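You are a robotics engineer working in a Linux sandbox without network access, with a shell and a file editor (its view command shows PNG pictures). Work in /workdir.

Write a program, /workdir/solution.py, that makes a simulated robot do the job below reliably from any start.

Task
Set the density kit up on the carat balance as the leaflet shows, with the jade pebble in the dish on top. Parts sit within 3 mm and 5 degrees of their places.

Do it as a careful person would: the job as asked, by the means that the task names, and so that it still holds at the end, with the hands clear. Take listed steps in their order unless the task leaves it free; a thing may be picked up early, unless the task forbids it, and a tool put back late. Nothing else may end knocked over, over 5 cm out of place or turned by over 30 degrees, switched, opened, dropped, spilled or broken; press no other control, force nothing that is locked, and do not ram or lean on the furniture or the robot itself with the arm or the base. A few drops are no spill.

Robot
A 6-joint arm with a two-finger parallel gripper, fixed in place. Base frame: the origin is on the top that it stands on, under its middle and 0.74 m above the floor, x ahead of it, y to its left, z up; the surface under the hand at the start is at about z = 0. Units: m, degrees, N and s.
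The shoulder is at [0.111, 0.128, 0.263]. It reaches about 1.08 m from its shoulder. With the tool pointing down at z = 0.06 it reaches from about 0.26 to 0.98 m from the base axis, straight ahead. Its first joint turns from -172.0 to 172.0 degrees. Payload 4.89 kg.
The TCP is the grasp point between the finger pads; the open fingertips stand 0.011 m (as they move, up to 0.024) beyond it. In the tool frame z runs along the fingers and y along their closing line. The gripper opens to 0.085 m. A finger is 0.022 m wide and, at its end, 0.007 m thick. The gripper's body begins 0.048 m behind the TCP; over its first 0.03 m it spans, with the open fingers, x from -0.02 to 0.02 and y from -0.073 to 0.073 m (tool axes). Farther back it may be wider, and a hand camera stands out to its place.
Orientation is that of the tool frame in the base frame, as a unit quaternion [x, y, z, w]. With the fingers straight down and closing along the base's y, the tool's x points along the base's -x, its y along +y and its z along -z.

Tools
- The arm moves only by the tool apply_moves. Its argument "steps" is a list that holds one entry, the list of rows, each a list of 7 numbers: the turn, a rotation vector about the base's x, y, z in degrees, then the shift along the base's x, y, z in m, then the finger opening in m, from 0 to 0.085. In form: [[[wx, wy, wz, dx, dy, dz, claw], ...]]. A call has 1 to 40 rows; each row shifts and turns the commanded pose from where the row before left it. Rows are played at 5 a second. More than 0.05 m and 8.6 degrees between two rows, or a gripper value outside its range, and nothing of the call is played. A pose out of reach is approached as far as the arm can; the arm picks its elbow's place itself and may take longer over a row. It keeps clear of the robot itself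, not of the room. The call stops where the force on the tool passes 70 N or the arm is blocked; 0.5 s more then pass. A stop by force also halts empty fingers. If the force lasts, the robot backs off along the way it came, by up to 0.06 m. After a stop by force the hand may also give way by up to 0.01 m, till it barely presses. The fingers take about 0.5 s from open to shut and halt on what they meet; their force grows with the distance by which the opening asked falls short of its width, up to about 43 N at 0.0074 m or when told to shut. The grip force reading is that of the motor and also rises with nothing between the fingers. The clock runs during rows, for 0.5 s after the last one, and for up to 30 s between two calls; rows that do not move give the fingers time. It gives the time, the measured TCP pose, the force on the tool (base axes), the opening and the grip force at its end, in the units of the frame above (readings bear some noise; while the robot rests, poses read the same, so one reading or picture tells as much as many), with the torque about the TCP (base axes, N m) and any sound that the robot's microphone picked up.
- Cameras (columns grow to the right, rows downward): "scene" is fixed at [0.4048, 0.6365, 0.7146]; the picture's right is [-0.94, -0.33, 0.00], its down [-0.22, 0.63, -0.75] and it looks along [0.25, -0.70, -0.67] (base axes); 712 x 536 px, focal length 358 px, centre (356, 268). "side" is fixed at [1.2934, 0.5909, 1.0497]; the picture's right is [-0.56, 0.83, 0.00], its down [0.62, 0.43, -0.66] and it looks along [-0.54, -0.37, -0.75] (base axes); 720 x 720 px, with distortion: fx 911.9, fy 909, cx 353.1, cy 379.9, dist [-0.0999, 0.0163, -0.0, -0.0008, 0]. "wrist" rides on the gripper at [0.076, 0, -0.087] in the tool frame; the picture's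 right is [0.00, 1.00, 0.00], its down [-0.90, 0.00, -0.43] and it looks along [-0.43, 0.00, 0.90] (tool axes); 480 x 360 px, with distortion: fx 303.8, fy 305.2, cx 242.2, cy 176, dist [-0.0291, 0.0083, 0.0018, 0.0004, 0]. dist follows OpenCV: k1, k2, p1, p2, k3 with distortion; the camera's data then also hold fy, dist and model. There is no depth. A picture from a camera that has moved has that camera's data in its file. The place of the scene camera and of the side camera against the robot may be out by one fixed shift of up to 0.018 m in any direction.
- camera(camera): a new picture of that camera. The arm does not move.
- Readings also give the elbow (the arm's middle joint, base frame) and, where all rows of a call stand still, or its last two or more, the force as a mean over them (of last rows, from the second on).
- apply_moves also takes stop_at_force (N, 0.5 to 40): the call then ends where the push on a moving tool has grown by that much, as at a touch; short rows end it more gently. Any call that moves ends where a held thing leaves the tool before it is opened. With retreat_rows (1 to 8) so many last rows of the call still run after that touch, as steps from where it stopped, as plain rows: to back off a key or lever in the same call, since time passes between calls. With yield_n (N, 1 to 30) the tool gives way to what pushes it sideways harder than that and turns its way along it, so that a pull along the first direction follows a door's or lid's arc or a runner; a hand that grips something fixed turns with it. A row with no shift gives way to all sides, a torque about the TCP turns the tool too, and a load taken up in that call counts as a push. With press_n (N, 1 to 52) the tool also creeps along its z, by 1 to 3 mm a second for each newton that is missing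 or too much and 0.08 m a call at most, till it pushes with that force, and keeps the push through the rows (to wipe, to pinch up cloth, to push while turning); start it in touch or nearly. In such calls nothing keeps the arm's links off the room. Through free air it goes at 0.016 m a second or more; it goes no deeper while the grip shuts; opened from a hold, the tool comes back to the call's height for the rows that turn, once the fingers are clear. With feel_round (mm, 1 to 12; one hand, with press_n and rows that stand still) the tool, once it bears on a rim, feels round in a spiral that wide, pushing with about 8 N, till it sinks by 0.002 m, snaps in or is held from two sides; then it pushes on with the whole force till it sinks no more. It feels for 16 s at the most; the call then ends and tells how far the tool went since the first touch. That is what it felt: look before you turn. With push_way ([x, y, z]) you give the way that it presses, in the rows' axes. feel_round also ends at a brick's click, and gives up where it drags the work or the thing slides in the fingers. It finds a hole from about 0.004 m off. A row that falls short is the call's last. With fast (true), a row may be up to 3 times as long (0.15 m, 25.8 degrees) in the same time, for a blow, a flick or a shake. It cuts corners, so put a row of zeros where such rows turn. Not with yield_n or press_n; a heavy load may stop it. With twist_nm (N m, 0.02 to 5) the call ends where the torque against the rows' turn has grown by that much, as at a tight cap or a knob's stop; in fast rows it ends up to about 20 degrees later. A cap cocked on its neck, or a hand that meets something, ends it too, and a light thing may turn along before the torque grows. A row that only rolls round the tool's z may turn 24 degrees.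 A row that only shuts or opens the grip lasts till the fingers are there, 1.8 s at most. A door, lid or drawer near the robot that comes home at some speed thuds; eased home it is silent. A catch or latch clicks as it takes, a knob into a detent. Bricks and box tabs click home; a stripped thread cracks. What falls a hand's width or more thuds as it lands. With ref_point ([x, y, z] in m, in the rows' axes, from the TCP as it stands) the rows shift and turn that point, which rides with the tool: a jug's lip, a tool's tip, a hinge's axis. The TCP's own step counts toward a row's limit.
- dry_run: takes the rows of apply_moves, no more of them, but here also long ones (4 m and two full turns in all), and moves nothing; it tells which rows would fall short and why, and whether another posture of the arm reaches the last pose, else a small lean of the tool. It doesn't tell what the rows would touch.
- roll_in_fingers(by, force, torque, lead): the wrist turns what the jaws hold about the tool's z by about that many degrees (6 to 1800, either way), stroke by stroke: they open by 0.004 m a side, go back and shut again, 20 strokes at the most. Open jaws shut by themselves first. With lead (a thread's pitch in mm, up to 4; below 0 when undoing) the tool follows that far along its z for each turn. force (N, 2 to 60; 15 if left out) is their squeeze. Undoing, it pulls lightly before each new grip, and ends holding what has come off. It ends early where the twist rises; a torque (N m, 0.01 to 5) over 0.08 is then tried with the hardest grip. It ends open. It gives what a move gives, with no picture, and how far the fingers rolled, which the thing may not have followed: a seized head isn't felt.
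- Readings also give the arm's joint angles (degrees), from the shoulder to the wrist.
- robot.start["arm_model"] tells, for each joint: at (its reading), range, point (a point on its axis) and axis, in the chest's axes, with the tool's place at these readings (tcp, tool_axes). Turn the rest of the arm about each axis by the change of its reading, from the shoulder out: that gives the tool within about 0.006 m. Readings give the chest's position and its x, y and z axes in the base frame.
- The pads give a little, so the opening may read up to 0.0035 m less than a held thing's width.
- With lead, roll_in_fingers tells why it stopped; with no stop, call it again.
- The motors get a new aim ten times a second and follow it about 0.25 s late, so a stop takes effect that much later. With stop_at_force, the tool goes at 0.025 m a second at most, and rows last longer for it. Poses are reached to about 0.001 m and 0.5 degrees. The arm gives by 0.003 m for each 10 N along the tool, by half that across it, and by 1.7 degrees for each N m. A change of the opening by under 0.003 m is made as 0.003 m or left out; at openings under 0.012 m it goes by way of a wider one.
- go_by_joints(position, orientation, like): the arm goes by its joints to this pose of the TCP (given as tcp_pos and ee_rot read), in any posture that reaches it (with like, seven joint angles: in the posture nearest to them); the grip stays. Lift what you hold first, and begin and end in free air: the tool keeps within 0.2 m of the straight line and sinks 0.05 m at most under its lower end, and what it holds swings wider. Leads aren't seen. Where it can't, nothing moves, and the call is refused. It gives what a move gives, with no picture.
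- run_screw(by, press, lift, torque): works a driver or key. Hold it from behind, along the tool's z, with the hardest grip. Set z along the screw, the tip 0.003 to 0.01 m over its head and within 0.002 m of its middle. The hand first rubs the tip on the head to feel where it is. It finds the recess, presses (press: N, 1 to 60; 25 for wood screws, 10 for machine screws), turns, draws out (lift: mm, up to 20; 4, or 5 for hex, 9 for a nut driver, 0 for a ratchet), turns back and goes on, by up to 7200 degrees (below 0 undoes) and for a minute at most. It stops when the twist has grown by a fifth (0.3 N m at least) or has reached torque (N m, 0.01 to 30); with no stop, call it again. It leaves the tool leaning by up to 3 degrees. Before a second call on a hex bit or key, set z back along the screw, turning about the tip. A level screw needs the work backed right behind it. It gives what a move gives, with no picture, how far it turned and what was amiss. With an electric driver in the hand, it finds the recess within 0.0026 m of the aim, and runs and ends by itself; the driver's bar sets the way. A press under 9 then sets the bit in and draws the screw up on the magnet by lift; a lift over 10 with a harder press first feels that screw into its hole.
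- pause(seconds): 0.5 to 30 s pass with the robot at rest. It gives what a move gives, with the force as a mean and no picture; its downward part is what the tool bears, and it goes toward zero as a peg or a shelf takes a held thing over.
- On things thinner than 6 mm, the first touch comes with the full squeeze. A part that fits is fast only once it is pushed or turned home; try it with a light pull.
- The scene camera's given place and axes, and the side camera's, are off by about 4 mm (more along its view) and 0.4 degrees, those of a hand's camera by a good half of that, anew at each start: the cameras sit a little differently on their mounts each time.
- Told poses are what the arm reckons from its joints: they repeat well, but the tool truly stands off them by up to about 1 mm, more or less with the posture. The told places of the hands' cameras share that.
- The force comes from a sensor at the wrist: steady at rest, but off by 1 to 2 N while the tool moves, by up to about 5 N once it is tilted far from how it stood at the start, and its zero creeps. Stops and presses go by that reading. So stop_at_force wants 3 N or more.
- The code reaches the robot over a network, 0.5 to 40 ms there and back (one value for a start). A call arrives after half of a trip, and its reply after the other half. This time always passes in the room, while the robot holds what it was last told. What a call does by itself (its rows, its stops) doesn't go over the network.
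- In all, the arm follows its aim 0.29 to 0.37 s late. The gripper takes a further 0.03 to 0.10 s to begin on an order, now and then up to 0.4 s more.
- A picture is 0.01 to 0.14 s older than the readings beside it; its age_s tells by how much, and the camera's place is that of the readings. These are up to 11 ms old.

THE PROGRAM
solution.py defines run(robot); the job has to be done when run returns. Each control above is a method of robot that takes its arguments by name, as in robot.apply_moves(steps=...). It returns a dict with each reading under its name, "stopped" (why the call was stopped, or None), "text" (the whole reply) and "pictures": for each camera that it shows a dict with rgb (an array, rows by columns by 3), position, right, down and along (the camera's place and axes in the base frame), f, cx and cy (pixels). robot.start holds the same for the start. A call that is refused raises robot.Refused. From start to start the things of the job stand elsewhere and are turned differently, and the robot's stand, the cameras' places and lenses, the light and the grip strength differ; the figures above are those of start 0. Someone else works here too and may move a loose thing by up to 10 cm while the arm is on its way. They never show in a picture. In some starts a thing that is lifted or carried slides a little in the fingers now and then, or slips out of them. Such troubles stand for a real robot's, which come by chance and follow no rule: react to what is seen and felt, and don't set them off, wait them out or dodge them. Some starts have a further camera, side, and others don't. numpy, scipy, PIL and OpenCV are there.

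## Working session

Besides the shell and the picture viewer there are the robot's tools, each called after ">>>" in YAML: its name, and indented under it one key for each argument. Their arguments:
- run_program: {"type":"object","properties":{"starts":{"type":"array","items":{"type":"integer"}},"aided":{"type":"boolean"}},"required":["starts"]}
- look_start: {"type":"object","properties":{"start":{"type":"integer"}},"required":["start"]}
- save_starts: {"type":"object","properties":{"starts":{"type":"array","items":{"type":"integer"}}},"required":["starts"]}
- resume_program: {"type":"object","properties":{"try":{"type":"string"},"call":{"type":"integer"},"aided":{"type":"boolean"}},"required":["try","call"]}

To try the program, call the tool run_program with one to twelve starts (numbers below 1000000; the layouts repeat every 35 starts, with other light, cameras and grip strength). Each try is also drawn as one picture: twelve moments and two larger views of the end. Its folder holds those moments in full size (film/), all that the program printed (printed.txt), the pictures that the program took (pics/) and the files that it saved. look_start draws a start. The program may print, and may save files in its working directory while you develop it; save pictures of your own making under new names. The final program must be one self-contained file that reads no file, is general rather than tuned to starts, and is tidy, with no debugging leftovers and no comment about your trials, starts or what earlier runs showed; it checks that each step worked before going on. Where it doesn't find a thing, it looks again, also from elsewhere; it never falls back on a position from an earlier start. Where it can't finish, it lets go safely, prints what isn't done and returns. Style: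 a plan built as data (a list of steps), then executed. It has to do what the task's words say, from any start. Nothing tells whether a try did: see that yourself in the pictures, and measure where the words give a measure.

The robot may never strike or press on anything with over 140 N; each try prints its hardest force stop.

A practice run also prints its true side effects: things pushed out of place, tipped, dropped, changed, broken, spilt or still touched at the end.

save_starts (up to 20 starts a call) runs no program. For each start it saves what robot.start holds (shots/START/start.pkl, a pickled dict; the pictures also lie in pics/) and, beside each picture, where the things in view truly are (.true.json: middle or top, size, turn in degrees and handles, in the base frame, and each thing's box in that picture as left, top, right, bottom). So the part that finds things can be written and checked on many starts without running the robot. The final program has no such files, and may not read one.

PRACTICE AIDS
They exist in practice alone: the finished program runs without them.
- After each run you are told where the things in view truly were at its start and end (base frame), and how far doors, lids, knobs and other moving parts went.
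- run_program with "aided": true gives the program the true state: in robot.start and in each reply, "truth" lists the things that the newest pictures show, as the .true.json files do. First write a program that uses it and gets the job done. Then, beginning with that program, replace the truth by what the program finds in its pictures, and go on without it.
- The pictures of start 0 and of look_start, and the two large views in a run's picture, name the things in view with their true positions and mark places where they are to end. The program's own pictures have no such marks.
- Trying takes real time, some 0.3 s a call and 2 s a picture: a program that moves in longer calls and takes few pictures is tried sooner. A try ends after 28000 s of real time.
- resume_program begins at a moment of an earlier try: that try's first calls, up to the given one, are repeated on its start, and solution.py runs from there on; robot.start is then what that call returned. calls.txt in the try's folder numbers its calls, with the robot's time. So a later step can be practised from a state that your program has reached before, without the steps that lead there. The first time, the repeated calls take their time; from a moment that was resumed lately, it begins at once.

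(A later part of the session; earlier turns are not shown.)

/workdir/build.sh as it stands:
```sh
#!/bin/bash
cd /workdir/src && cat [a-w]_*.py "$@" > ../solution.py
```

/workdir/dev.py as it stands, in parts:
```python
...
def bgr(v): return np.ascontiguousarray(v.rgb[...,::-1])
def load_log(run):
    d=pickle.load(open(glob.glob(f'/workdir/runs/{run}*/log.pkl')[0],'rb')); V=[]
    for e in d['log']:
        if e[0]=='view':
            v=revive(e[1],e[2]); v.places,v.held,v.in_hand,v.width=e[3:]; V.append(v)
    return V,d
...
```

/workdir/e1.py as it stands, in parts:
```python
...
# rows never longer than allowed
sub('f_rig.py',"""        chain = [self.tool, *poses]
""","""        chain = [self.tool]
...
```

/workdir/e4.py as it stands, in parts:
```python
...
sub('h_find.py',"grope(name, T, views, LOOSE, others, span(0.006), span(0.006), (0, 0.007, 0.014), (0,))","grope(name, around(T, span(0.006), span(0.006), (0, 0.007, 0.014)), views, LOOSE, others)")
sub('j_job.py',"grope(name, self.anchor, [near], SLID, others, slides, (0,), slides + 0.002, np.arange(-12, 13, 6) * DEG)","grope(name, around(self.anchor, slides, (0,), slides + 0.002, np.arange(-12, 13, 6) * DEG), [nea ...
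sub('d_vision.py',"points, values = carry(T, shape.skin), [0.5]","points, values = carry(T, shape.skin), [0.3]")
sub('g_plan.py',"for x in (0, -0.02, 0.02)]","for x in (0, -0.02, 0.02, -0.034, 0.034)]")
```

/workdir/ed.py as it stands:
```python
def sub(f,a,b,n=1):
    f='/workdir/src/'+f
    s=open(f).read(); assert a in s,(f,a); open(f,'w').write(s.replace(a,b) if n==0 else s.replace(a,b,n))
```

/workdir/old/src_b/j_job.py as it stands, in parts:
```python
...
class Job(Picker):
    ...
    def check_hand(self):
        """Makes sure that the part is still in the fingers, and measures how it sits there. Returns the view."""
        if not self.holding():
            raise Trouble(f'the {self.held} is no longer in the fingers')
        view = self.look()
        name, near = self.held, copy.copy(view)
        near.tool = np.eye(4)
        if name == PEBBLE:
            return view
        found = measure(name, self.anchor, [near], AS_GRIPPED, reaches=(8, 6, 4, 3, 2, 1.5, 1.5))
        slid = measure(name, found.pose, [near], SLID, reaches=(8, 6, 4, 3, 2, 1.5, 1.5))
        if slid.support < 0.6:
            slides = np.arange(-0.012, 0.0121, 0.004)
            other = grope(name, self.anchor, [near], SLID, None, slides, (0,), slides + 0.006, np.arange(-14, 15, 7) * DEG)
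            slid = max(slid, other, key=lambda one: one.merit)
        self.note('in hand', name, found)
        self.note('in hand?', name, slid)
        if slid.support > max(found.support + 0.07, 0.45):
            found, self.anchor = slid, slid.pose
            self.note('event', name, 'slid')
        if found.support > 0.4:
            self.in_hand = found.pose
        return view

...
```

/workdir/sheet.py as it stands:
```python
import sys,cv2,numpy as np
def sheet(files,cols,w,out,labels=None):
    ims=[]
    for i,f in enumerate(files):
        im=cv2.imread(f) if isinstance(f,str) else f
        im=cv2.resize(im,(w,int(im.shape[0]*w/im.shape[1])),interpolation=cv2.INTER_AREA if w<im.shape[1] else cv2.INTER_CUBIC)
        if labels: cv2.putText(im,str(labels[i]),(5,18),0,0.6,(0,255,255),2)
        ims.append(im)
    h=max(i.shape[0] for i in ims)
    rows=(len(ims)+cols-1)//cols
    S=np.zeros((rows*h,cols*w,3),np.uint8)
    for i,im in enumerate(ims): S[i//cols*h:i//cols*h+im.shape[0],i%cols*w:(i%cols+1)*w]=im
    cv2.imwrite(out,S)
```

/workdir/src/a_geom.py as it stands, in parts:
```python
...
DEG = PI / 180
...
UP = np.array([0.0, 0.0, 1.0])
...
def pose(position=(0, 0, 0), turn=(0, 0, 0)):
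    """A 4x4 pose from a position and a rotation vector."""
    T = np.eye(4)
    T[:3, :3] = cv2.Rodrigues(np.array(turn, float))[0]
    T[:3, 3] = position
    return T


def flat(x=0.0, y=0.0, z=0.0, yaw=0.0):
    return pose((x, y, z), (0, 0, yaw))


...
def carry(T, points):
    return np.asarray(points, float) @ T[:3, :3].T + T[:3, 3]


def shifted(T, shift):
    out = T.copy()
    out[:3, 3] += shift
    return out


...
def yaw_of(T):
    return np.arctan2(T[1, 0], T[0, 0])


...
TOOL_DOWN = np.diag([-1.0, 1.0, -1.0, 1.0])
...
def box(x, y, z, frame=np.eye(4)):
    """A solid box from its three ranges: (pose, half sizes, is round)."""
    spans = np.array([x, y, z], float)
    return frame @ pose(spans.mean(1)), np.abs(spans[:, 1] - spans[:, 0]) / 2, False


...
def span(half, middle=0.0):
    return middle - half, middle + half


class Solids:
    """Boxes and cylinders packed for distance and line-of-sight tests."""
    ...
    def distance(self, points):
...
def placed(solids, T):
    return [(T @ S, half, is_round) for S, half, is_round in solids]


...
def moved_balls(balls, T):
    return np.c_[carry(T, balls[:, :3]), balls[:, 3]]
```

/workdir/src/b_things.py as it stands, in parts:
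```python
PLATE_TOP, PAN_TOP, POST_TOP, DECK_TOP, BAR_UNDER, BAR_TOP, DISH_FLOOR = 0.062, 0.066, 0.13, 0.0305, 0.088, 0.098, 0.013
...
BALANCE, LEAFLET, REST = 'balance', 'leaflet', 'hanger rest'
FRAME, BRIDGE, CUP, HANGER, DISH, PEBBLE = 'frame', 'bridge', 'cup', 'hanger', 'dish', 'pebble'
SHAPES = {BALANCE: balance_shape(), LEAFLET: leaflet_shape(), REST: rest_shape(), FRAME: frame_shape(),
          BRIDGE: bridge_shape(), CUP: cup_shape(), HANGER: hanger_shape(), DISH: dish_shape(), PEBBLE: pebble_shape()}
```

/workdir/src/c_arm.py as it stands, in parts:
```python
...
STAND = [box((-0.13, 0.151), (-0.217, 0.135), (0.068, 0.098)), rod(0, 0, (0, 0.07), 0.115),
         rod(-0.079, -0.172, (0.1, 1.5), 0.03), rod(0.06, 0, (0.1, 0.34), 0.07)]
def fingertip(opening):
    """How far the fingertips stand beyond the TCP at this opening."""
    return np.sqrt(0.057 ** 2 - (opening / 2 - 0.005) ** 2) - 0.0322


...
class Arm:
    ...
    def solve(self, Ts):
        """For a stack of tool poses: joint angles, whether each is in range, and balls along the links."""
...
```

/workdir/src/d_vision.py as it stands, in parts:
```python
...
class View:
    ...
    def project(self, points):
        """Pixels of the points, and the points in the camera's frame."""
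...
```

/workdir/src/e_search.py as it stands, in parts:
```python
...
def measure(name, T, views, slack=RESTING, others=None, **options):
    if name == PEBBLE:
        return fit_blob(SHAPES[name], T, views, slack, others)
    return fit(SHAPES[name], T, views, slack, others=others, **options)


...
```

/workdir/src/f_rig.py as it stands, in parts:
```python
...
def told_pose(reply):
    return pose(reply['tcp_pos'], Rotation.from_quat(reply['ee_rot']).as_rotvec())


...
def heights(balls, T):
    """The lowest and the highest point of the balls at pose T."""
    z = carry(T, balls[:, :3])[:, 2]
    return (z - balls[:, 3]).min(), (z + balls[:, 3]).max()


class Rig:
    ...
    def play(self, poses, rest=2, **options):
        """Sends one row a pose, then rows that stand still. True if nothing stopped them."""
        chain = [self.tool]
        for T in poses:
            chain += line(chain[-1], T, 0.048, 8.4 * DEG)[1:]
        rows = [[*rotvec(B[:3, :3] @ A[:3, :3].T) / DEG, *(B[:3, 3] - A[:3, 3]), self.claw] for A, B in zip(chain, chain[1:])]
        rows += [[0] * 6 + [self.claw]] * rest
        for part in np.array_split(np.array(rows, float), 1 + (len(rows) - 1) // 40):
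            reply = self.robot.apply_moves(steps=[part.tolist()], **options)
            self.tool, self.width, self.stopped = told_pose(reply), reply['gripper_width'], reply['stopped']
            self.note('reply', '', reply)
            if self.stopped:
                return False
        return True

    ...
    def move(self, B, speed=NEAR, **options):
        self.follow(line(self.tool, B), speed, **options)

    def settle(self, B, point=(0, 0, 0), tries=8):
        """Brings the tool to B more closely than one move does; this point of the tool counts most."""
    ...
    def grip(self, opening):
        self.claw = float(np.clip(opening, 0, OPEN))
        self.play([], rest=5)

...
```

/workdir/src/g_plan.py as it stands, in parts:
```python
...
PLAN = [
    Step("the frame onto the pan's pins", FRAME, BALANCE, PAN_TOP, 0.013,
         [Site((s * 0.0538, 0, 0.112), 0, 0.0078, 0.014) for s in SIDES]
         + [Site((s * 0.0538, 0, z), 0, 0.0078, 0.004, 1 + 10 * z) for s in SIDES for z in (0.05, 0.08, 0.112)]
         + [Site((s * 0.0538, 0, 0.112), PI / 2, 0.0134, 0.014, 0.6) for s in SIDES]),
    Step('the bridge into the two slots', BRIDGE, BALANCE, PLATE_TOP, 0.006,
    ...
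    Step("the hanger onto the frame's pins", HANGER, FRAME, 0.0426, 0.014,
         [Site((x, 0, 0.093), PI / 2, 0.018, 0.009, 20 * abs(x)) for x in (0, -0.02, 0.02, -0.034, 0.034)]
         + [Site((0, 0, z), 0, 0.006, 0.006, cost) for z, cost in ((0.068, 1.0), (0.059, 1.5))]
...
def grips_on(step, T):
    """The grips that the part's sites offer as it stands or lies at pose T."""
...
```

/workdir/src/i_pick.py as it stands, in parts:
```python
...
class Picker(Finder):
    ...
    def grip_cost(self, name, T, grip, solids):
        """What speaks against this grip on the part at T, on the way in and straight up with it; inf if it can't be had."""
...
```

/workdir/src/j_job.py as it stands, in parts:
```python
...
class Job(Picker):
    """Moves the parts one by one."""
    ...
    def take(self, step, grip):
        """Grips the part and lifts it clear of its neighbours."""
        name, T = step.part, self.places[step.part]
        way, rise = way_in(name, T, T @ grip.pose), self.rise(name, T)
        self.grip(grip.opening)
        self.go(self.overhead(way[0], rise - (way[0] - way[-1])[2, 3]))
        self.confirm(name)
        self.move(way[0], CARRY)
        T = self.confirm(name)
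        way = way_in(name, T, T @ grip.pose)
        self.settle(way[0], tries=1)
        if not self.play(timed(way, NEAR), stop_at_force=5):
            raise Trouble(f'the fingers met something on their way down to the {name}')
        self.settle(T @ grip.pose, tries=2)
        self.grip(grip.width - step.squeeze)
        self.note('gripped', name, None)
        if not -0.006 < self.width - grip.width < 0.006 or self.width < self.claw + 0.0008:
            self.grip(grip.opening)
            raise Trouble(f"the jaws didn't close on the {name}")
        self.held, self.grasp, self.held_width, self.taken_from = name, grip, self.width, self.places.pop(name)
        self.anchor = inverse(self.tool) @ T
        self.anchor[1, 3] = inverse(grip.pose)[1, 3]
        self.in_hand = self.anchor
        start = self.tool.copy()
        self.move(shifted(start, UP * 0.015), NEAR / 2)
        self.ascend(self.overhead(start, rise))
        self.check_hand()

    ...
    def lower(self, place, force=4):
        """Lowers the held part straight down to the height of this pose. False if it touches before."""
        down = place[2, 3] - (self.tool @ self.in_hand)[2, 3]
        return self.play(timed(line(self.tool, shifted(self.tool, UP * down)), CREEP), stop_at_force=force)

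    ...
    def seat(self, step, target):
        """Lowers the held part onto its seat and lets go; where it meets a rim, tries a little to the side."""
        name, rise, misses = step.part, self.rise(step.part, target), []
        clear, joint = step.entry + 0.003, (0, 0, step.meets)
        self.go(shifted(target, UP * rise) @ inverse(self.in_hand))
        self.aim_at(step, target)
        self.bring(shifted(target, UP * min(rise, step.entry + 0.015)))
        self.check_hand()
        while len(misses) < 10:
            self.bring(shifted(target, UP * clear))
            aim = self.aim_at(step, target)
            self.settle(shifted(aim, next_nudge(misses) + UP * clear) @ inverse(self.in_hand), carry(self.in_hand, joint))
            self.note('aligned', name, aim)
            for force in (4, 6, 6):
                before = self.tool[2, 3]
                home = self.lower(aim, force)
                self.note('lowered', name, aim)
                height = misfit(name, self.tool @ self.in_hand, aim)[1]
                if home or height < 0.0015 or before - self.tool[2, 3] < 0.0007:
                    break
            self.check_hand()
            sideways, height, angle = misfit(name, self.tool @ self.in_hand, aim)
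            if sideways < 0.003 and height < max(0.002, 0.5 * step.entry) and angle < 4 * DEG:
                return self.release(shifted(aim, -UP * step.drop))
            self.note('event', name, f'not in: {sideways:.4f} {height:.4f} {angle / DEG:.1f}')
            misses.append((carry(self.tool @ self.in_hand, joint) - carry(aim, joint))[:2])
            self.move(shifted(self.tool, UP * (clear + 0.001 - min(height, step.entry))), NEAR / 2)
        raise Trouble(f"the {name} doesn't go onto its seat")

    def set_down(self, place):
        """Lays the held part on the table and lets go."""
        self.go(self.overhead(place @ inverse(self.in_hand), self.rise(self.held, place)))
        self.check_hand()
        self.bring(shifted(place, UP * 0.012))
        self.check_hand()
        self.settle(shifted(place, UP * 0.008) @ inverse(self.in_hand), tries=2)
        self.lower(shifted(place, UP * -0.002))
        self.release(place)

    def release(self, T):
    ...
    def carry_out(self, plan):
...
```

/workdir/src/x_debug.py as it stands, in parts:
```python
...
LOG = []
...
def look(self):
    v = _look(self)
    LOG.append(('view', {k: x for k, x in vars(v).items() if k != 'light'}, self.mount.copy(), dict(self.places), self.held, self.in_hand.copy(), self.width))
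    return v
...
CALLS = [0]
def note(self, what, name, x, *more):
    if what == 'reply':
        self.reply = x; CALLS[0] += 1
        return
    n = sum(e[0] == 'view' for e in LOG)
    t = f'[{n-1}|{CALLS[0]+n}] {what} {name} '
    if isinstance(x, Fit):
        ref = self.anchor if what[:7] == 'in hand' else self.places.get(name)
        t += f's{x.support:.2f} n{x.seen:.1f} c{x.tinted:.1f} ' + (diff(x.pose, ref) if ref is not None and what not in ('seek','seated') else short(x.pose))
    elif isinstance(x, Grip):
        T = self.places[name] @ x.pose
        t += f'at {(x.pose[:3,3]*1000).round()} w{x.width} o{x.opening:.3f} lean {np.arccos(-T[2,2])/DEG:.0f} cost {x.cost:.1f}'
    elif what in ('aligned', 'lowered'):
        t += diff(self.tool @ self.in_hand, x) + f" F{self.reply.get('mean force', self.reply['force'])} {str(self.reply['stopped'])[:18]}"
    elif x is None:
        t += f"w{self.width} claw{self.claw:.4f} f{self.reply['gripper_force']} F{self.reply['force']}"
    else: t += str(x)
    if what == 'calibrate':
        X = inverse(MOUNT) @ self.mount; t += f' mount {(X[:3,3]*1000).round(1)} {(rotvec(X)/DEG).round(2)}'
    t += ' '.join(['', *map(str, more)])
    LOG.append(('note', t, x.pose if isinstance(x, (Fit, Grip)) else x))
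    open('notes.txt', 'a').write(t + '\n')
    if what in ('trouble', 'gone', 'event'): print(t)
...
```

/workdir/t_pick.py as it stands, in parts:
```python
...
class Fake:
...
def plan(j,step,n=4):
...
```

View /workdir/v/a.png

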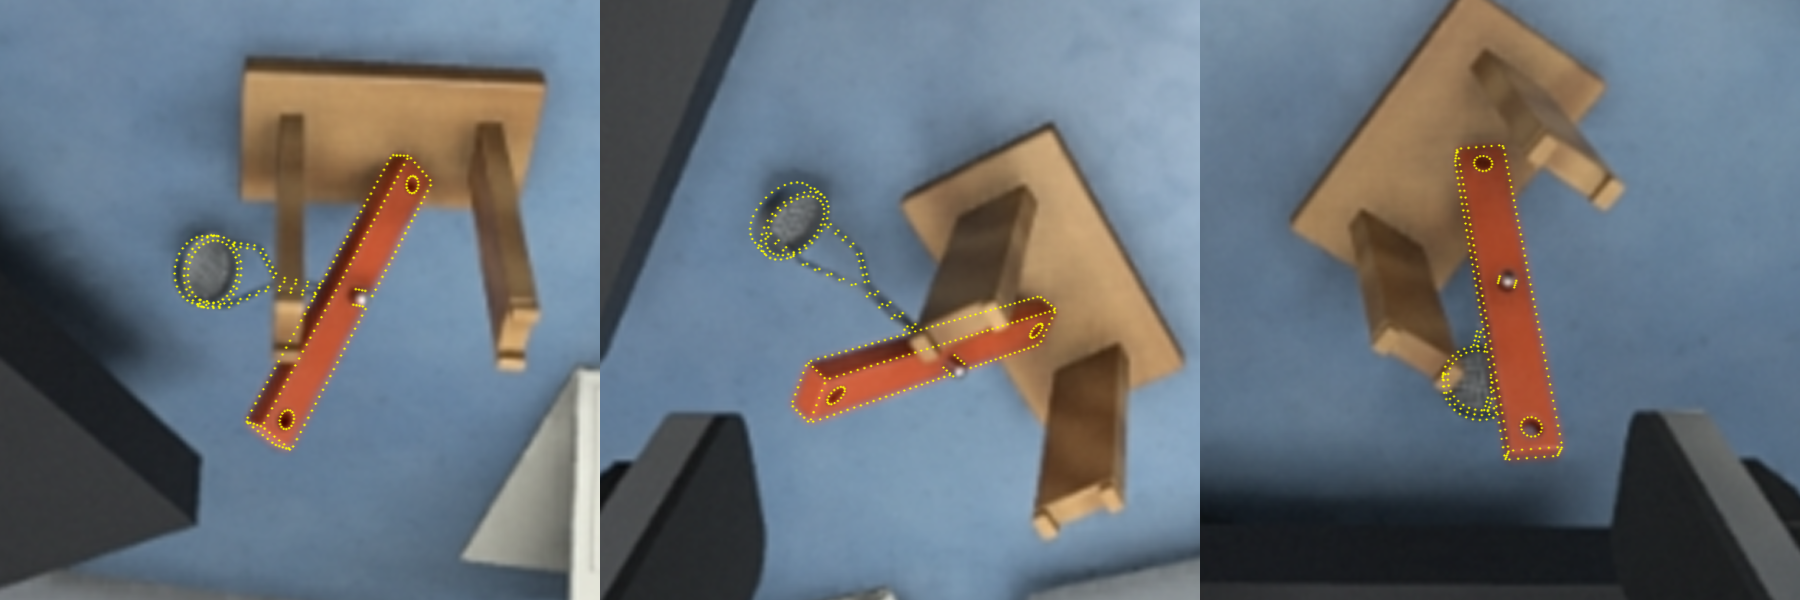

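```bash
cd /workdir && python3 - <<'E'
from ed import sub
sub('g_plan.py',"for x in (0, -0.02, 0.02, -0.034, 0.034)]","for x in (0, -0.02, 0.02, -0.036, 0.036, -0.052, 0.052)]")
E
cat > t1.py <<'E'
from t_pick import *
j=Job(Fake(30)); j.places=pickle.load(open('v/p30.pkl','rb')); j.bench=j.places[BALANCE]; T=j.places[HANGER]
j.seated=[FRAME,BRIDGE,CUP]
for st in PLAN[:3]: j.places[st.part]=j.places[st.onto]@flat(z=st.height)
plan(j,PLAN[3])
print((j.arm.limits/DEG).round().tolist())
solids={n:Solids(placed(SHAPES[n].solids,P)) for n,P in j.places.items() if n!=HANGER}; solids['stand']=Solids(STAND)
rows=[]
for g in grips_on(PLAN[3],T):
    tool=T@g.pose; b=moved_balls(g.hand,tool)
    gaps={n[-4:]:round(1000*(s.distance(b[:,:3])-b[:,3]).min()) for n,s in solids.items() if n in (REST,'stand')}
    if g.opening>.04: rows.append((min(gaps.values()),(g.pose[:3,3]*1000).round(),round(np.arccos(-tool[2,2])/DEG),gaps,(j.arm.solve(tool[None])[0][0]/DEG).round(),j.grip_cost(HANGER,T,g,Solids(j.solids([HANGER])))))
for r in sorted(rows,key=lambda r:-r[0])[:12]: print(*r)
E
python3 t1.py
```

```text
hanger tilt 55 |w0.018 z0.106 lean 30>25 seat 1.3s
[[-166.0, 166.0], [-91.0, 108.0], [12.0, 160.0], [-60.0, 267.0], [20.0, 160.0], [-169.0, 169.0]]
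7 [67.  0. 88.] 60 {'rest': 7, 'tand': 11} [-153.  -12.  167.   97.   71.   11.] inf
6 [ 65.   0. 102.] 0 {'rest': 6, 'tand': 63} [-79. -26. 162. 136.  90.  96.] inf
6 [ 65.   0. 102.] 0 {'rest': 6, 'tand': 63} [-79. -26. 162. 136.  90. -84.] inf
5 [ 60.   0. 106.] 30 {'rest': 5, 'tand': 61} [-50.  -2. 148. 128. 115. 128.] 2.4852320185733943
5 [ 63.   0. 104.] 15 {'rest': 5, 'tand': 62} [-62. -13. 155. 137. 104. 114.] 1.320080197087171
5 [66.  0. 99.] 15 {'rest': 5, 'tand': 60} [-102.  -44.  166.  117.   76.   72.] inf
5 [68.  0. 92.] 45 {'rest': 5, 'tand': 41} [-144.  -43.  167.   83.   69.   22.] inf
5 [68.  0. 92.] 45 {'rest': 5, 'tand': 8} [-144.  -43.  167.   83.   69. -158.] inf
5 [66.  0. 99.] 15 {'rest': 5, 'tand': 60} [-102.  -44.  166.  117.   76. -108.] inf
5 [ 63.   0. 104.] 15 {'rest': 5, 'tand': 62} [-62. -13. 155. 137. 104. -66.] 1.3200801970871665
5 [ 60.   0. 106.] 30 {'rest': 5, 'tand': 61} [-50.  -2. 148. 128. 115. -52.] 2.485232018573395
4 [67.  0. 96.] 30 {'rest': 4, 'tand': 51} [-127.  -56.  166.   89.   68.   44.] inf
```

```bash
cd /workdir && for s in 13 14; do grep -E "pebble" runs/015_start$s/notes.txt | sed 's/  */ /g' | cut -c1-130; done; cat > t1.py <<'E'
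from dev import *
ims=[]
for run in ('015_start13','015_start14'):
    V,d=load_log(run); I=[i for i,v in enumerate(V) if v.held==PEBBLE]
    for i in (I[0]-1,I[0],I[-2],I[-1],I[-1]+1,I[-1]+2):
        v=V[i]; P=v.tool@v.in_hand if v.held else v.places[PEBBLE]
        c=v.project(carry(P,[(0,0,.009)]))[0][0]; z=4
        im=cv2.resize(bgr(v),None,fx=z,fy=z,interpolation=cv2.INTER_CUBIC); c=((c+.5)*z).astype(int)
        cv2.drawMarker(im,tuple(c.tolist()),(0,0,255),0,20,2)
        im=cv2.copyMakeBorder(im,300,300,300,300,0)[c[1]+300-260:c[1]+300+260,c[0]+300-260:c[0]+300+260]
        ims.append(cv2.resize(im,(310,310),interpolation=cv2.INTER_AREA))
cv2.imwrite('v/a.png',np.vstack([np.hstack(ims[:6]),np.hstack(ims[6:])]))
E
python3 t1.py; python3 - <<'E'
import json,glob
for f in glob.glob('/workdir/shots/13/pics/*scene*.true.json'):
    for t in json.load(open(f))['things']:
        if 'pebble' in t['name']: print(t)
E
```

```text
[8|19] seek pebble s1.00 n2.5 c1.0 [393.8 -26.5 -0.8] y-137.9 t0.0
[92|277] locate pebble s1.00 n1.0 c1.0 d[ 0.3 -0.2 -0.1] r[ 0. 0. -13.5]
[92|277] chosen pebble at [ 0. 0. 28.] w0.024 o0.050 lean 0 cost 0.0 
[93|281] hover pebble s1.00 n0.5 c1.0 d[-0.3 0.2 0. ] r[0. 0. 5.4]
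[94|283] hover pebble s1.00 n0.5 c1.0 d[-0.6 -0.3 0. ] r[ 0. 0. 11.9]
[94|288] gripped pebble w0.022 claw0.0120 f24.5 F[0.3, 0.6, 0.8]
[98|298] aligned pebble d[ 0.1 -0.1 2.8] r[-0.3 0. -0.2] F[0.64, 0.57, 0.65] None
[98|299] lowered pebble d[ 0.2 0. -0.4] r[-0.3 0. -0.2] F[0.44, 0.58, 0.68] None
[102|310] seated pebble s1.00 n1.5 c1.0 [598.6 -66.3 219.2] y78.2 t0.0 [3.1 0.3 0.2]
[106|318] seated pebble s1.00 n2.0 c1.0 [598.6 -65.7 221. ] y80.7 t0.0 [2.9 2. 0.4]
[8|19] seek pebble s1.00 n2.5 c1.0 [281.9 159.1 0.2] y-170.9 t0.0
[83|249] locate pebble s1.00 n1.0 c1.0 d[ 0.2 1. -0.2] r[ 0. 0. -7.3]
[83|249] chosen pebble at [-2. 0. 28.] w0.024 o0.050 lean 15 cost 0.0 
[84|253] hover pebble s1.00 n0.5 c1.0 d[ 0. -0.2 0. ] r[ 0. 0. -0.5]
[85|255] hover pebble s1.00 n0.5 c1.0 d[-0.1 0.1 -0. ] r[ 0. 0. -1.7]
[85|259] gripped pebble w0.0221 claw0.0120 f25.2 F[0.1, 0.7, 0.2]
[89|273] aligned pebble d[0. 0.1 3.6] r[-0. 0. -0.1] F[-0.09, 0.17, -0.36] None
[89|274] lowered pebble d[0. 0.1 0.1] r[-0. 0. -0.1] F[0.2, 0.41, 0.02] None
[93|285] seated pebble s1.00 n1.5 c1.0 [545.6 -16.8 222.9] y170.0 t0.0 [5. 2.5 0.3]
[97|293] seated pebble s1.00 n2.0 c1.0 [546.3 -18.2 221.4] y-158.2 t0.0 [5.1 1.5 0.5]
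{'name': 'jade pebble', 'centre': [0.392, -0.027, 0.008], 'size': [0.028, 0.023, 0.02], 'yaw': -140.0, 'tilt': 29, 'foot_top_z': [-0.006, 0.023], 'box': [349, 269, 356, 276]}
```

View /workdir/v/a.png

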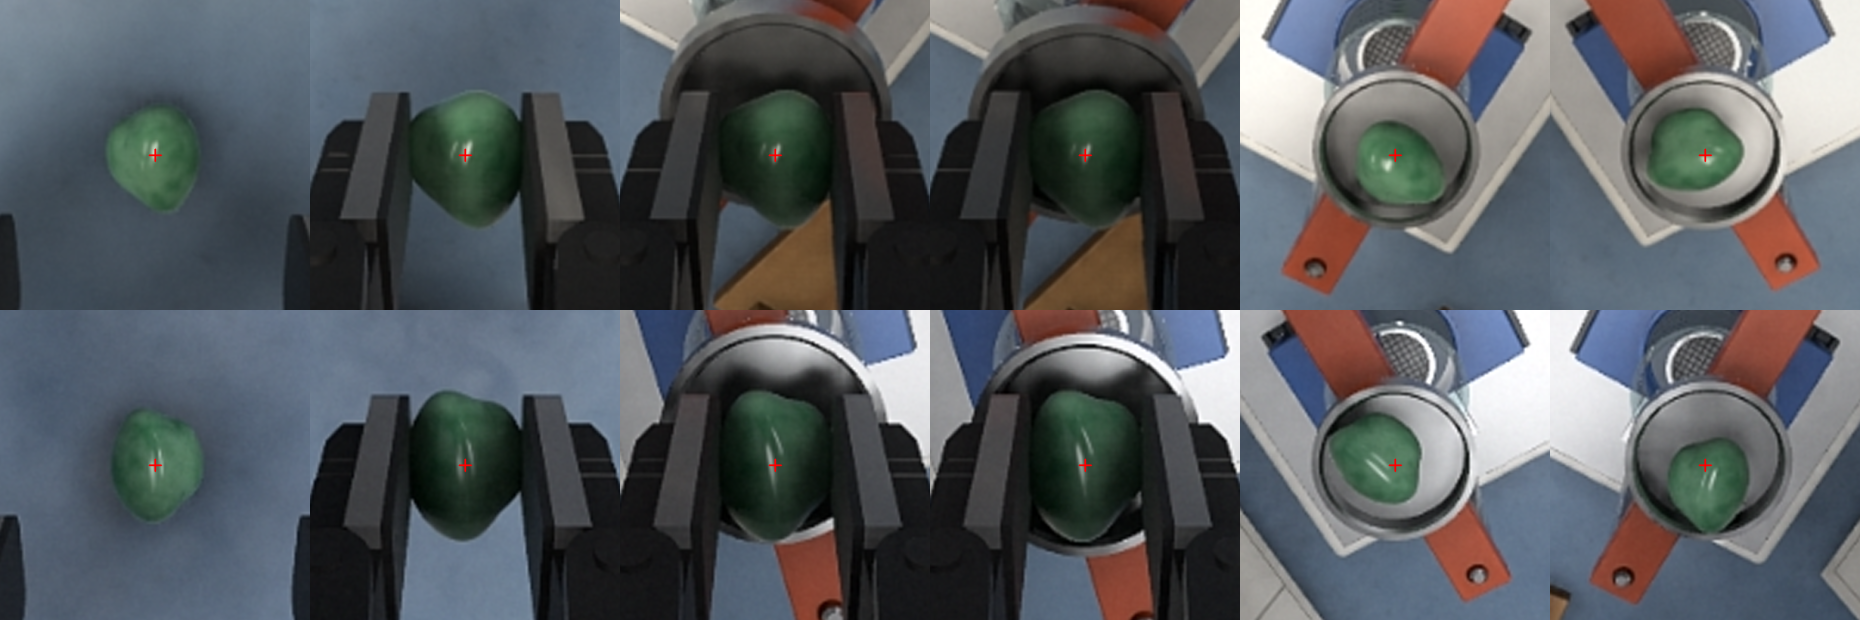

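```bash
cd /workdir && cat > e5.py <<'E'
from ed import sub
sub('j_job.py',"""                return self.release(shifted(aim, -UP * step.drop))
""","""                if name == PEBBLE:
                    self.ease_in(shifted(aim, -UP * step.drop))
                return self.release(shifted(aim, -UP * step.drop))
""")
sub('j_job.py',"    def set_down(self, place):",'''    def ease_in(self, seat):
        """The fingers don't fit into the dish: they let the pebble down from just above the rim and slide it to the middle."""
        rim = heights(SHAPES[DISH].balls, self.places[DISH])[1]
        if not self.lower(shifted(self.tool @ self.in_hand, UP * (rim + 0.0012 - self.tool[2, 3] + fingertip(self.width))), 3):
            self.move(shifted(self.tool, UP * 0.0015))
        for _ in range(2):
            self.grip(self.held_width + 0.005)
            self.grip(self.held_width - 0.005)
            found = measure(PEBBLE, seat, [self.look()])
            offset = (seat - found.pose)[:3, 3] @ self.tool[:3, 0]
            self.note('event', PEBBLE, f'eased {offset:.4f} w{self.width} F{self.reply["force"]}')
            if not 0.001 < abs(offset) < 0.01:
                break
            self.settle(self.tool @ pose((offset, 0, 0)), tries=3)
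        self.grip(self.width + 0.005)

    def set_down(self, place):''')
sub('j_job.py',"""        self.in_hand = self.anchor
""","""        if name == PEBBLE:
            self.anchor = pose(carry(self.anchor, SHAPES[name].middle)) @ TOOL_DOWN @ flat(
                yaw=yaw_of(TOOL_DOWN @ self.anchor)) @ pose(-SHAPES[name].middle)
        self.in_hand = self.anchor
""")
E
python3 e5.py; cat > src/x_resume.py <<'E'

def restore(robot, run, view):
    d = pickle.load(open(f'/workdir/runs/{run}/log.pkl', 'rb'))
    e = [e for e in d['log'] if e[0] == 'view'][view]
    s0 = pickle.load(open(f"/workdir/shots/{run.split('start')[1]}/start.pkl", 'rb'))
    now = robot.start
    class R:
        Refused = robot.Refused
        start = s0
        apply_moves = staticmethod(robot.apply_moves); camera = staticmethod(robot.camera)
    j = Job(R)
    j.tool, j.width = told_pose(now), now['gripper_width']
    j.mount[:] = e[2]; j.places = dict(e[3]); j.bench = j.places[BALANCE]; j.held = e[4]; j.in_hand = j.anchor = e[5]
    j.room.append(box(span(2), (-1, -0.41), (0, 2), j.bench))
    j.claw = j.width
    return j
E
cat > src/x_peb.py <<'E'
def _run(robot):
    run, view = ('015_start14', 84) if abs(robot.start['tcp_pos'][1] - 0.16) < 0.1 else ('015_start13', 93)
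    j = restore(robot, run, view); j.seated = [s.part for s in PLAN[:5]]
    j.carry_out(PLAN)
    print(open('notes.txt').read().splitlines()[-1])
E
./build.sh x_debug.py x_resume.py x_peb.py; sed -n '248,256p' runs/015_start14/calls.txt | cut -c1-100
```

```text
248 564.5 s apply_moves
249 564.5 s camera
250 574.8 s apply_moves
251 576.6 s apply_moves
252 579.9 s apply_moves
253 579.9 s camera
254 582.4 s apply_moves
255 582.4 s camera
256 583.9 s apply_moves
```

```bash
cd /workdir && sed -i "s/if abs(robot.start\['tcp_pos'\]\[1\] - 0.16) < 0.1 else/if robot.start['time'] < 580 else/" src/x_peb.py && ./build.sh x_debug.py x_resume.py x_peb.py; sed -n '277p' runs/015_start13/calls.txt
```

```text
277 631.3 s camera
```

>>> resume_program:
  try: "015_start14"
  call: 249

```text
start 14: the program ran to its end; ended at 565 s after 1 calls; force stops 0; side effects: none; picture: runs/016_start14/film.png
truly, at the start (base frame, m): weighing frame middle [0.785, -0.053, 0.072], turned 148.0 degrees; beaker bridge middle [0.722, 0.063, 0.018], turned 7.0 degrees; density cup middle [0.94, 0.184, 0.035], turned -172.0 degrees; basket hanger middle [0.325, -0.108, 0.012], turned -178.0 degrees; weighing dish middle [0.389, 0.195, 0.011], turned 12.0 degrees; jade pebble middle [0.281, 0.16, 0.008], turned -168.0 degrees; carat balance middle [0.55, 0.017, 0.04], turned 180.0 degrees; hanger rest middle [0.293, 0.004, 0.056], turned -176.0 degrees; leaflet middle [0.661, -0.254, 0.133], turned -180.0 degrees
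truly, at the end (base frame, m): weighing frame middle [0.55, -0.015, 0.138], turned 180.0 degrees; beaker bridge middle [0.55, -0.015, 0.08], turned 0.0 degrees; density cup middle [0.55, -0.014, 0.128], turned 159.0 degrees; basket hanger middle [0.55, -0.015, 0.162], turned 180.0 degrees; weighing dish middle [0.55, -0.015, 0.218], turned -13.0 degrees; jade pebble middle [0.281, 0.16, 0.008], turned -168.0 degrees; hanger rest middle [0.293, 0.004, 0.056], turned -176.0 degrees; carat balance middle [0.55, 0.017, 0.04], turned -180.0 degrees
AVEL)
    ~~~~~~~~~~~^^^^^^^^^^^^^^^^^^^^^^^^^^^^^^^^^^^^^^
  File "solution.py", line 1041, in follow
    if not self.play(timed(path, speed), **options) or apart(self.tool, path[-1])[0] > 0.008:
           ~~~~~~~~~^^^^^^^^^^^^^^^^^^^^^^^^^^^^^^^
  File "solution.py", line 1033, in play
    reply = self.robot.apply_moves(steps=[part.tolist()], **options)
           ~~~~~~~~~~~~^^
Refused: 0.0852 is not a number from 0 to 0.085
```

>>> resume_program:
  try: "015_start13"
  call: 277

```text
start 13: the program ran to its end; ended at 632 s after 1 calls; force stops 0; side effects: none; picture: runs/017_start13/film.png
truly, at the start (base frame, m): weighing frame middle [0.825, -0.062, 0.072], turned 167.0 degrees; beaker bridge middle [0.778, 0.023, 0.018], turned 108.0 degrees; density cup middle [0.932, 0.117, 0.035], turned 163.0 degrees; basket hanger middle [0.223, -0.183, 0.012], turned -101.0 degrees; weighing dish middle [0.416, 0.107, 0.011], turned 109.0 degrees; jade pebble middle [0.392, -0.027, 0.008], turned -140.0 degrees; hanger rest middle [0.386, -0.217, 0.056], turned 172.0 degrees; carat balance middle [0.6, -0.033, 0.04], turned 180.0 degrees; leaflet middle [0.686, -0.364, 0.133], turned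 -175.0 degrees
truly, at the end (base frame, m): weighing frame middle [0.6, -0.065, 0.138], turned -179.0 degrees; beaker bridge middle [0.6, -0.065, 0.08], turned -180.0 degrees; density cup middle [0.599, -0.065, 0.128], turned 136.0 degrees; basket hanger middle [0.6, -0.065, 0.162], turned 1.0 degrees; weighing dish middle [0.6, -0.064, 0.218], turned 87.0 degrees; jade pebble middle [0.392, -0.027, 0.008], turned -140.0 degrees; hanger rest middle [0.386, -0.217, 0.056], turned 172.0 degrees; carat balance middle [0.6, -0.032, 0.04], turned -180.0 degrees; sample bag middle [0.155, -0.387, 0.01], turned 174.0 degrees
AVEL)
    ~~~~~~~~~~~^^^^^^^^^^^^^^^^^^^^^^^^^^^^^^^^^^^^^^
  File "solution.py", line 1041, in follow
    if not self.play(timed(path, speed), **options) or apart(self.tool, path[-1])[0] > 0.008:
           ~~~~~~~~~^^^^^^^^^^^^^^^^^^^^^^^^^^^^^^^
  File "solution.py", line 1033, in play
    reply = self.robot.apply_moves(steps=[part.tolist()], **options)
           ~~~~~~~~~~~~^^
Refused: 0.0853 is not a number from 0 to 0.085
```

```bash
cd /workdir && sed -i "s/j.claw = j.width/j.claw = min(j.width, OPEN)/" src/x_resume.py && ./build.sh x_debug.py x_resume.py x_peb.py
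```

```text
(no output)
```

>>> resume_program:
  try: "015_start14"
  call: 249

```text
start 14: the program ran to its end; ended at 661 s after 50 calls; force stops 0; side effects: none; picture: runs/018_start14/film.png
truly, at the start (base frame, m): weighing frame middle [0.785, -0.053, 0.072], turned 148.0 degrees; beaker bridge middle [0.722, 0.063, 0.018], turned 7.0 degrees; density cup middle [0.94, 0.184, 0.035], turned -172.0 degrees; basket hanger middle [0.325, -0.108, 0.012], turned -178.0 degrees; weighing dish middle [0.389, 0.195, 0.011], turned 12.0 degrees; jade pebble middle [0.281, 0.16, 0.008], turned -168.0 degrees; carat balance middle [0.55, 0.017, 0.04], turned 180.0 degrees; hanger rest middle [0.293, 0.004, 0.056], turned -176.0 degrees; leaflet middle [0.661, -0.254, 0.133], turned -180.0 degrees
truly, at the end (base frame, m): weighing frame middle [0.55, -0.015, 0.138], turned 180.0 degrees; beaker bridge middle [0.55, -0.015, 0.08], turned 0.0 degrees; density cup middle [0.55, -0.014, 0.128], turned 159.0 degrees; basket hanger middle [0.55, -0.015, 0.162], turned 180.0 degrees; weighing dish middle [0.55, -0.015, 0.218], turned -13.0 degrees; jade pebble middle [0.548, -0.011, 0.228], turned 172.0 degrees; carat balance middle [0.55, 0.017, 0.04], turned -180.0 degrees; leaflet middle [0.661, -0.254, 0.133], turned -180.0 degrees; hanger rest middle [0.293, 0.004, 0.056], turned -176.0 degrees
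[9|30] event pebble eased -0.0015 w0.0208 F[0.3, -0.3, -0.5]
[10|36] event pebble eased -0.0016 w0.0175 F[-0.1, 0.3, 0.0]
[13|50] seated pebble s1.00 n1.5 c1.0 [548.6 -11.6 220.1] y155.0 t0.0 [3.7 0.2 0.3]
```

>>> resume_program:
  try: "015_start13"
  call: 277

```text
start 13: the program ran to its end; ended at 720 s after 41 calls; force stops 0; side effects: none; picture: runs/019_start13/film.png
truly, at the start (base frame, m): weighing frame middle [0.825, -0.062, 0.072], turned 167.0 degrees; beaker bridge middle [0.778, 0.023, 0.018], turned 108.0 degrees; density cup middle [0.932, 0.117, 0.035], turned 163.0 degrees; basket hanger middle [0.223, -0.183, 0.012], turned -101.0 degrees; weighing dish middle [0.416, 0.107, 0.011], turned 109.0 degrees; jade pebble middle [0.392, -0.027, 0.008], turned -140.0 degrees; hanger rest middle [0.386, -0.217, 0.056], turned 172.0 degrees; carat balance middle [0.6, -0.033, 0.04], turned 180.0 degrees; leaflet middle [0.686, -0.364, 0.133], turned -175.0 degrees
truly, at the end (base frame, m): weighing frame middle [0.6, -0.065, 0.138], turned -179.0 degrees; beaker bridge middle [0.6, -0.065, 0.08], turned -180.0 degrees; density cup middle [0.599, -0.065, 0.128], turned 136.0 degrees; basket hanger middle [0.6, -0.065, 0.162], turned 1.0 degrees; weighing dish middle [0.6, -0.064, 0.218], turned 87.0 degrees; jade pebble middle [0.6, -0.063, 0.228], turned -142.0 degrees; carat balance middle [0.6, -0.032, 0.04], turned -180.0 degrees; leaflet middle [0.686, -0.364, 0.133], turned -175.0 degrees; hanger rest middle [0.386, -0.217, 0.056], turned 172.0 degrees
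[9|30] event pebble eased -0.0007 w0.0208 F[0.5, 1.0, 1.0]
[12|41] seated pebble s1.00 n1.5 c1.0 [601.8 -63.5 219.7] y-153.4 t0.0 [1.2 0.7 0.2]
```

```bash
cd /workdir && cat > t1.py <<'E'
from dev import *
ims=[]
for run in sys.argv[1:]:
    V,d=load_log(run); I=[i for i,v in enumerate(V) if v.held==PEBBLE]
    for i in range(I[-1]-3,I[-1]+3):
        v=V[i]; P=v.places[DISH]@flat(z=DISH_FLOOR)
        c=v.project(carry(P,[(0,0,.009)]))[0][0]; z=4
        im=cv2.resize(bgr(v),None,fx=z,fy=z,interpolation=cv2.INTER_CUBIC); c=((c+.5)*z).astype(int)
        cv2.drawMarker(im,tuple(c.tolist()),(0,0,255),0,20,2)
        im=cv2.copyMakeBorder(im,300,300,300,300,0)[c[1]+300-260:c[1]+300+260,c[0]+300-260:c[0]+300+260]
        ims.append(cv2.resize(im,(310,310),interpolation=cv2.INTER_AREA))
        if v.held: print(i,'tips above rim',round(1000*(v.tool[2,3]-fingertip(v.width)-v.places[DISH][2,3]-.0213),1),end='; ')
cv2.imwrite('v/a.png',np.vstack([np.hstack(ims[i:i+6]) for i in range(0,len(ims),6)]))
E
python3 t1.py 018_start14 019_start13
```

```text
7 tips above rim 5.8; 8 tips above rim 3.4; 9 tips above rim 0.8; 10 tips above rim 3.9; 6 tips above rim 17.7; 7 tips above rim 6.3; 8 tips above rim 2.7; 9 tips above rim 1.8; 
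```

View /workdir/v/a.png

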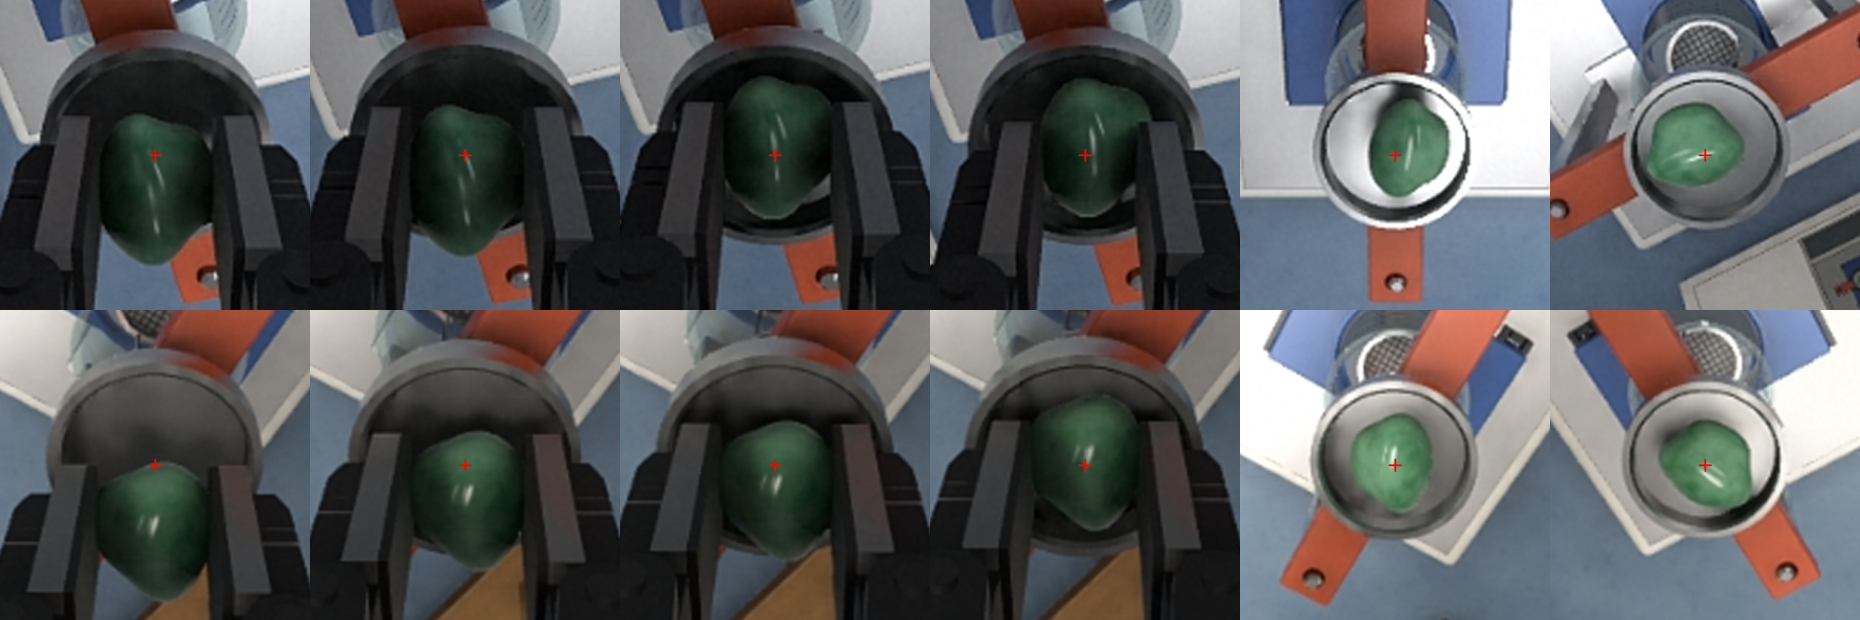

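```bash
cd /workdir && python3 - <<'E'
from ed import sub
sub('f_rig.py',"self.note('reply', '', reply)","self.note('reply', part, reply)")
sub('x_debug.py',"        self.reply = x; CALLS[0] += 1\n","""        self.reply = x; CALLS[0] += 1
        n = sum(e[0] == 'view' for e in LOG)
        open('moves.txt', 'a').write(f"{CALLS[0]+n} n{len(name)} d{(name[:,3:6].sum(0)*1000).round(1)} r{name[:,:3].sum(0).round(1)} c{name[-1,6]:.4f} -> {(self.tool[:3,3]*1000).round(1)} w{x['gripper_width']} F{x['force']} {str(x['stopped'])[:40]}\\n")
""")
E
./build.sh x_debug.py x_resume.py x_peb.py
```

```text
(no output)
```

>>> resume_program:
  try: "015_start14"
  call: 249

```text
start 14: the program ran to its end; ended at 653 s after 46 calls; force stops 0; side effects: none; picture: runs/020_start14/film.png
truly, at the start (base frame, m): weighing frame middle [0.785, -0.053, 0.072], turned 148.0 degrees; beaker bridge middle [0.722, 0.063, 0.018], turned 7.0 degrees; density cup middle [0.94, 0.184, 0.035], turned -172.0 degrees; basket hanger middle [0.325, -0.108, 0.012], turned -178.0 degrees; weighing dish middle [0.389, 0.195, 0.011], turned 12.0 degrees; jade pebble middle [0.281, 0.16, 0.008], turned -168.0 degrees; carat balance middle [0.55, 0.017, 0.04], turned 180.0 degrees; hanger rest middle [0.293, 0.004, 0.056], turned -176.0 degrees; leaflet middle [0.661, -0.254, 0.133], turned -180.0 degrees
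truly, at the end (base frame, m): weighing frame middle [0.55, -0.015, 0.138], turned 180.0 degrees; beaker bridge middle [0.55, -0.015, 0.08], turned 0.0 degrees; density cup middle [0.55, -0.014, 0.128], turned 159.0 degrees; basket hanger middle [0.55, -0.015, 0.162], turned 180.0 degrees; weighing dish middle [0.55, -0.015, 0.218], turned -13.0 degrees; jade pebble middle [0.55, -0.014, 0.228], turned 174.0 degrees; carat balance middle [0.55, 0.017, 0.04], turned -180.0 degrees; leaflet middle [0.661, -0.254, 0.133], turned -180.0 degrees; hanger rest middle [0.293, 0.004, 0.056], turned -176.0 degrees
[9|35] event pebble eased -0.0009 w0.0204 F[-0.1, -0.3, 0.0]
[12|46] seated pebble s1.00 n1.5 c1.0 [550.6 -15.  220.8] y155.7 t0.0 [0.3 0.4 0.3]
```

```bash
cd /workdir && sed 's/  */ /g' runs/020_start14/moves.txt | sed -n '5,32p'
```

```text
7 n13 d[20.1 8. 2.7] r[ -8.1 13.5 -58.9] c0.0500 -> [295. 160.2 159.4] w0.0504 F[-0.7, 0.4, 0.3] None
9 n9 d[ -0.2 0.2 -87.2] r[ 0.1 -0.1 -0.1] c0.0500 -> [294.5 160.5 73.2] w0.0504 F[-0.1, 0.6, 0.6] None
11 n4 d[ 0.3 -0.1 -1. ] r[0. 0. 0.] c0.0500 -> [294.6 160.3 72.2] w0.0504 F[0.0, 0.8, 0.5] None
12 n14 d[-10.2 -0.1 -43.6] r[ 0.1 -0.2 -0.2] c0.0500 -> [284.8 159.8 28.4] w0.0504 F[0.1, 0.3, 0.1] None
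13 n4 d[-0.4 0.4 0.2] r[-0.1 0.1 0.3] c0.0500 -> [284.5 160.4 28.3] w0.0504 F[0.2, 0.5, 0.3] None
14 n5 d[0. 0. 0.] r[0. 0. 0.] c0.0120 -> [284.5 160.4 28.3] w0.0221 F[0.2, 0.6, 0.6] None
15 n11 d[ 0. 0. 15.] r[0. 0. 0.] c0.0120 -> [284.3 160.5 43.4] w0.0221 F[-0.4, 0.9, -0.2] None
16 n15 d[ 0.2 -0.1 120.7] r[0. 0. 0.] c0.0120 -> [284.6 161.1 164.5] w0.0221 F[-0.3, 0.2, -0.1] None
18 n20 d[ 262.7 -175.4 121.9] r[ -1.7 -14.9 -16.3] c0.0120 -> [546.9 -14.9 285.9] w0.0221 F[0.4, 0.2, -0.1] None
20 n8 d[ 0.4 0.6 -14.5] r[-0.1 -0.1 0. ] c0.0120 -> [547. -13.5 271.5] w0.0221 F[0.3, -0.2, -0.5] None
22 n8 d[ 0.3 -0.8 -12.1] r[0.3 0.2 0. ] c0.0120 -> [547.2 -15. 259.1] w0.0221 F[0.2, -0.2, 0.1] None
24 n4 d[-0. 0.9 0.3] r[0. 0. 0.] c0.0120 -> [547.4 -13.5 260. ] w0.0221 F[0.1, 0.0, -0.2] None
25 n4 d[-0.2 -0.7 -0.5] r[0. 0. 0.] c0.0120 -> [547.5 -13.8 258.7] w0.0221 F[-0.1, -0.3, -0.4] None
26 n4 d[-0.3 -0.4 0.8] r[0. 0. 0.] c0.0120 -> [547.4 -15. 259.7] w0.0221 F[0.1, 0.3, -0.3] None
27 n4 d[-0.2 0.8 -0.2] r[0. 0. 0.] c0.0120 -> [546.6 -14.3 259.6] w0.0221 F[0.1, -0.2, -0.2] None
28 n4 d[ 0.6 0.1 -0.1] r[0. 0. 0.] c0.0120 -> [547.4 -13.5 259.5] w0.0221 F[0.2, 0.3, -0.2] None
29 n4 d[-0.2 -0.7 -0. ] r[0. 0. 0.] c0.0120 -> [547.4 -13.5 259.5] w0.0221 F[0.0, 0.0, 0.0] None
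30 n11 d[ 0. 0. -3.] r[0. 0. 0.] c0.0120 -> [547.8 -14.6 257.2] w0.0221 F[0.2, -0.3, -0.4] None
32 n10 d[ 0. 0. -2.8] r[0. 0. 0.] c0.0120 -> [547.8 -14.5 254. ] w0.0221 F[0.4, -0.3, -0.2] None
33 n5 d[0. 0. 0.] r[0. 0. 0.] c0.0271 -> [547.8 -14.5 253.9] w0.0276 F[0.1, 0.1, -0.1] None
34 n5 d[0. 0. 0.] r[0. 0. 0.] c0.0171 -> [547.8 -14.4 254. ] w0.0204 F[-0.1, -0.3, 0.0] None
36 n5 d[0. 0. 0.] r[0. 0. 0.] c0.0254 -> [547.8 -14.4 254. ] w0.0252 F[0.2, -0.1, 0.4] None
37 n5 d[0. 0. 0.] r[0. 0. 0.] c0.0500 -> [547.8 -14.4 254. ] w0.0504 F[0.1, -0.1, 0.4] None
38 n17 d[-0. -0.3 40. ] r[0. 0. 0.] c0.0500 -> [547.6 -14.1 294.1] w0.0504 F[-0.1, 0.2, -0.2] None
39 n6 d[ 0. 0. 14.9] r[0. 0. 0.] c0.0500 -> [547.3 -13.8 308.8] w0.0504 F[0.4, 0.1, 0.0] None
40 n5 d[0. 0. 0.] r[0. 0. 0.] c0.0850 -> [547.3 -13.8 308.8] w0.0852 F[0.4, 0.0, -0.5] None
41 n7 d[ 8. 0.1 17.1] r[-0.5 0. 15.2] c0.0850 -> [555.8 -14.3 326.1] w0.0852 F[0.1, -0.1, -0.3] None
43 n20 d[-11.3 -6.5 -0.2] r[ 0.3 -0.3 -119.9] c0.0850 -> [544.3 -20.7 325.7] w0.0852 F[0.5, 0.1, -0.5] None
```

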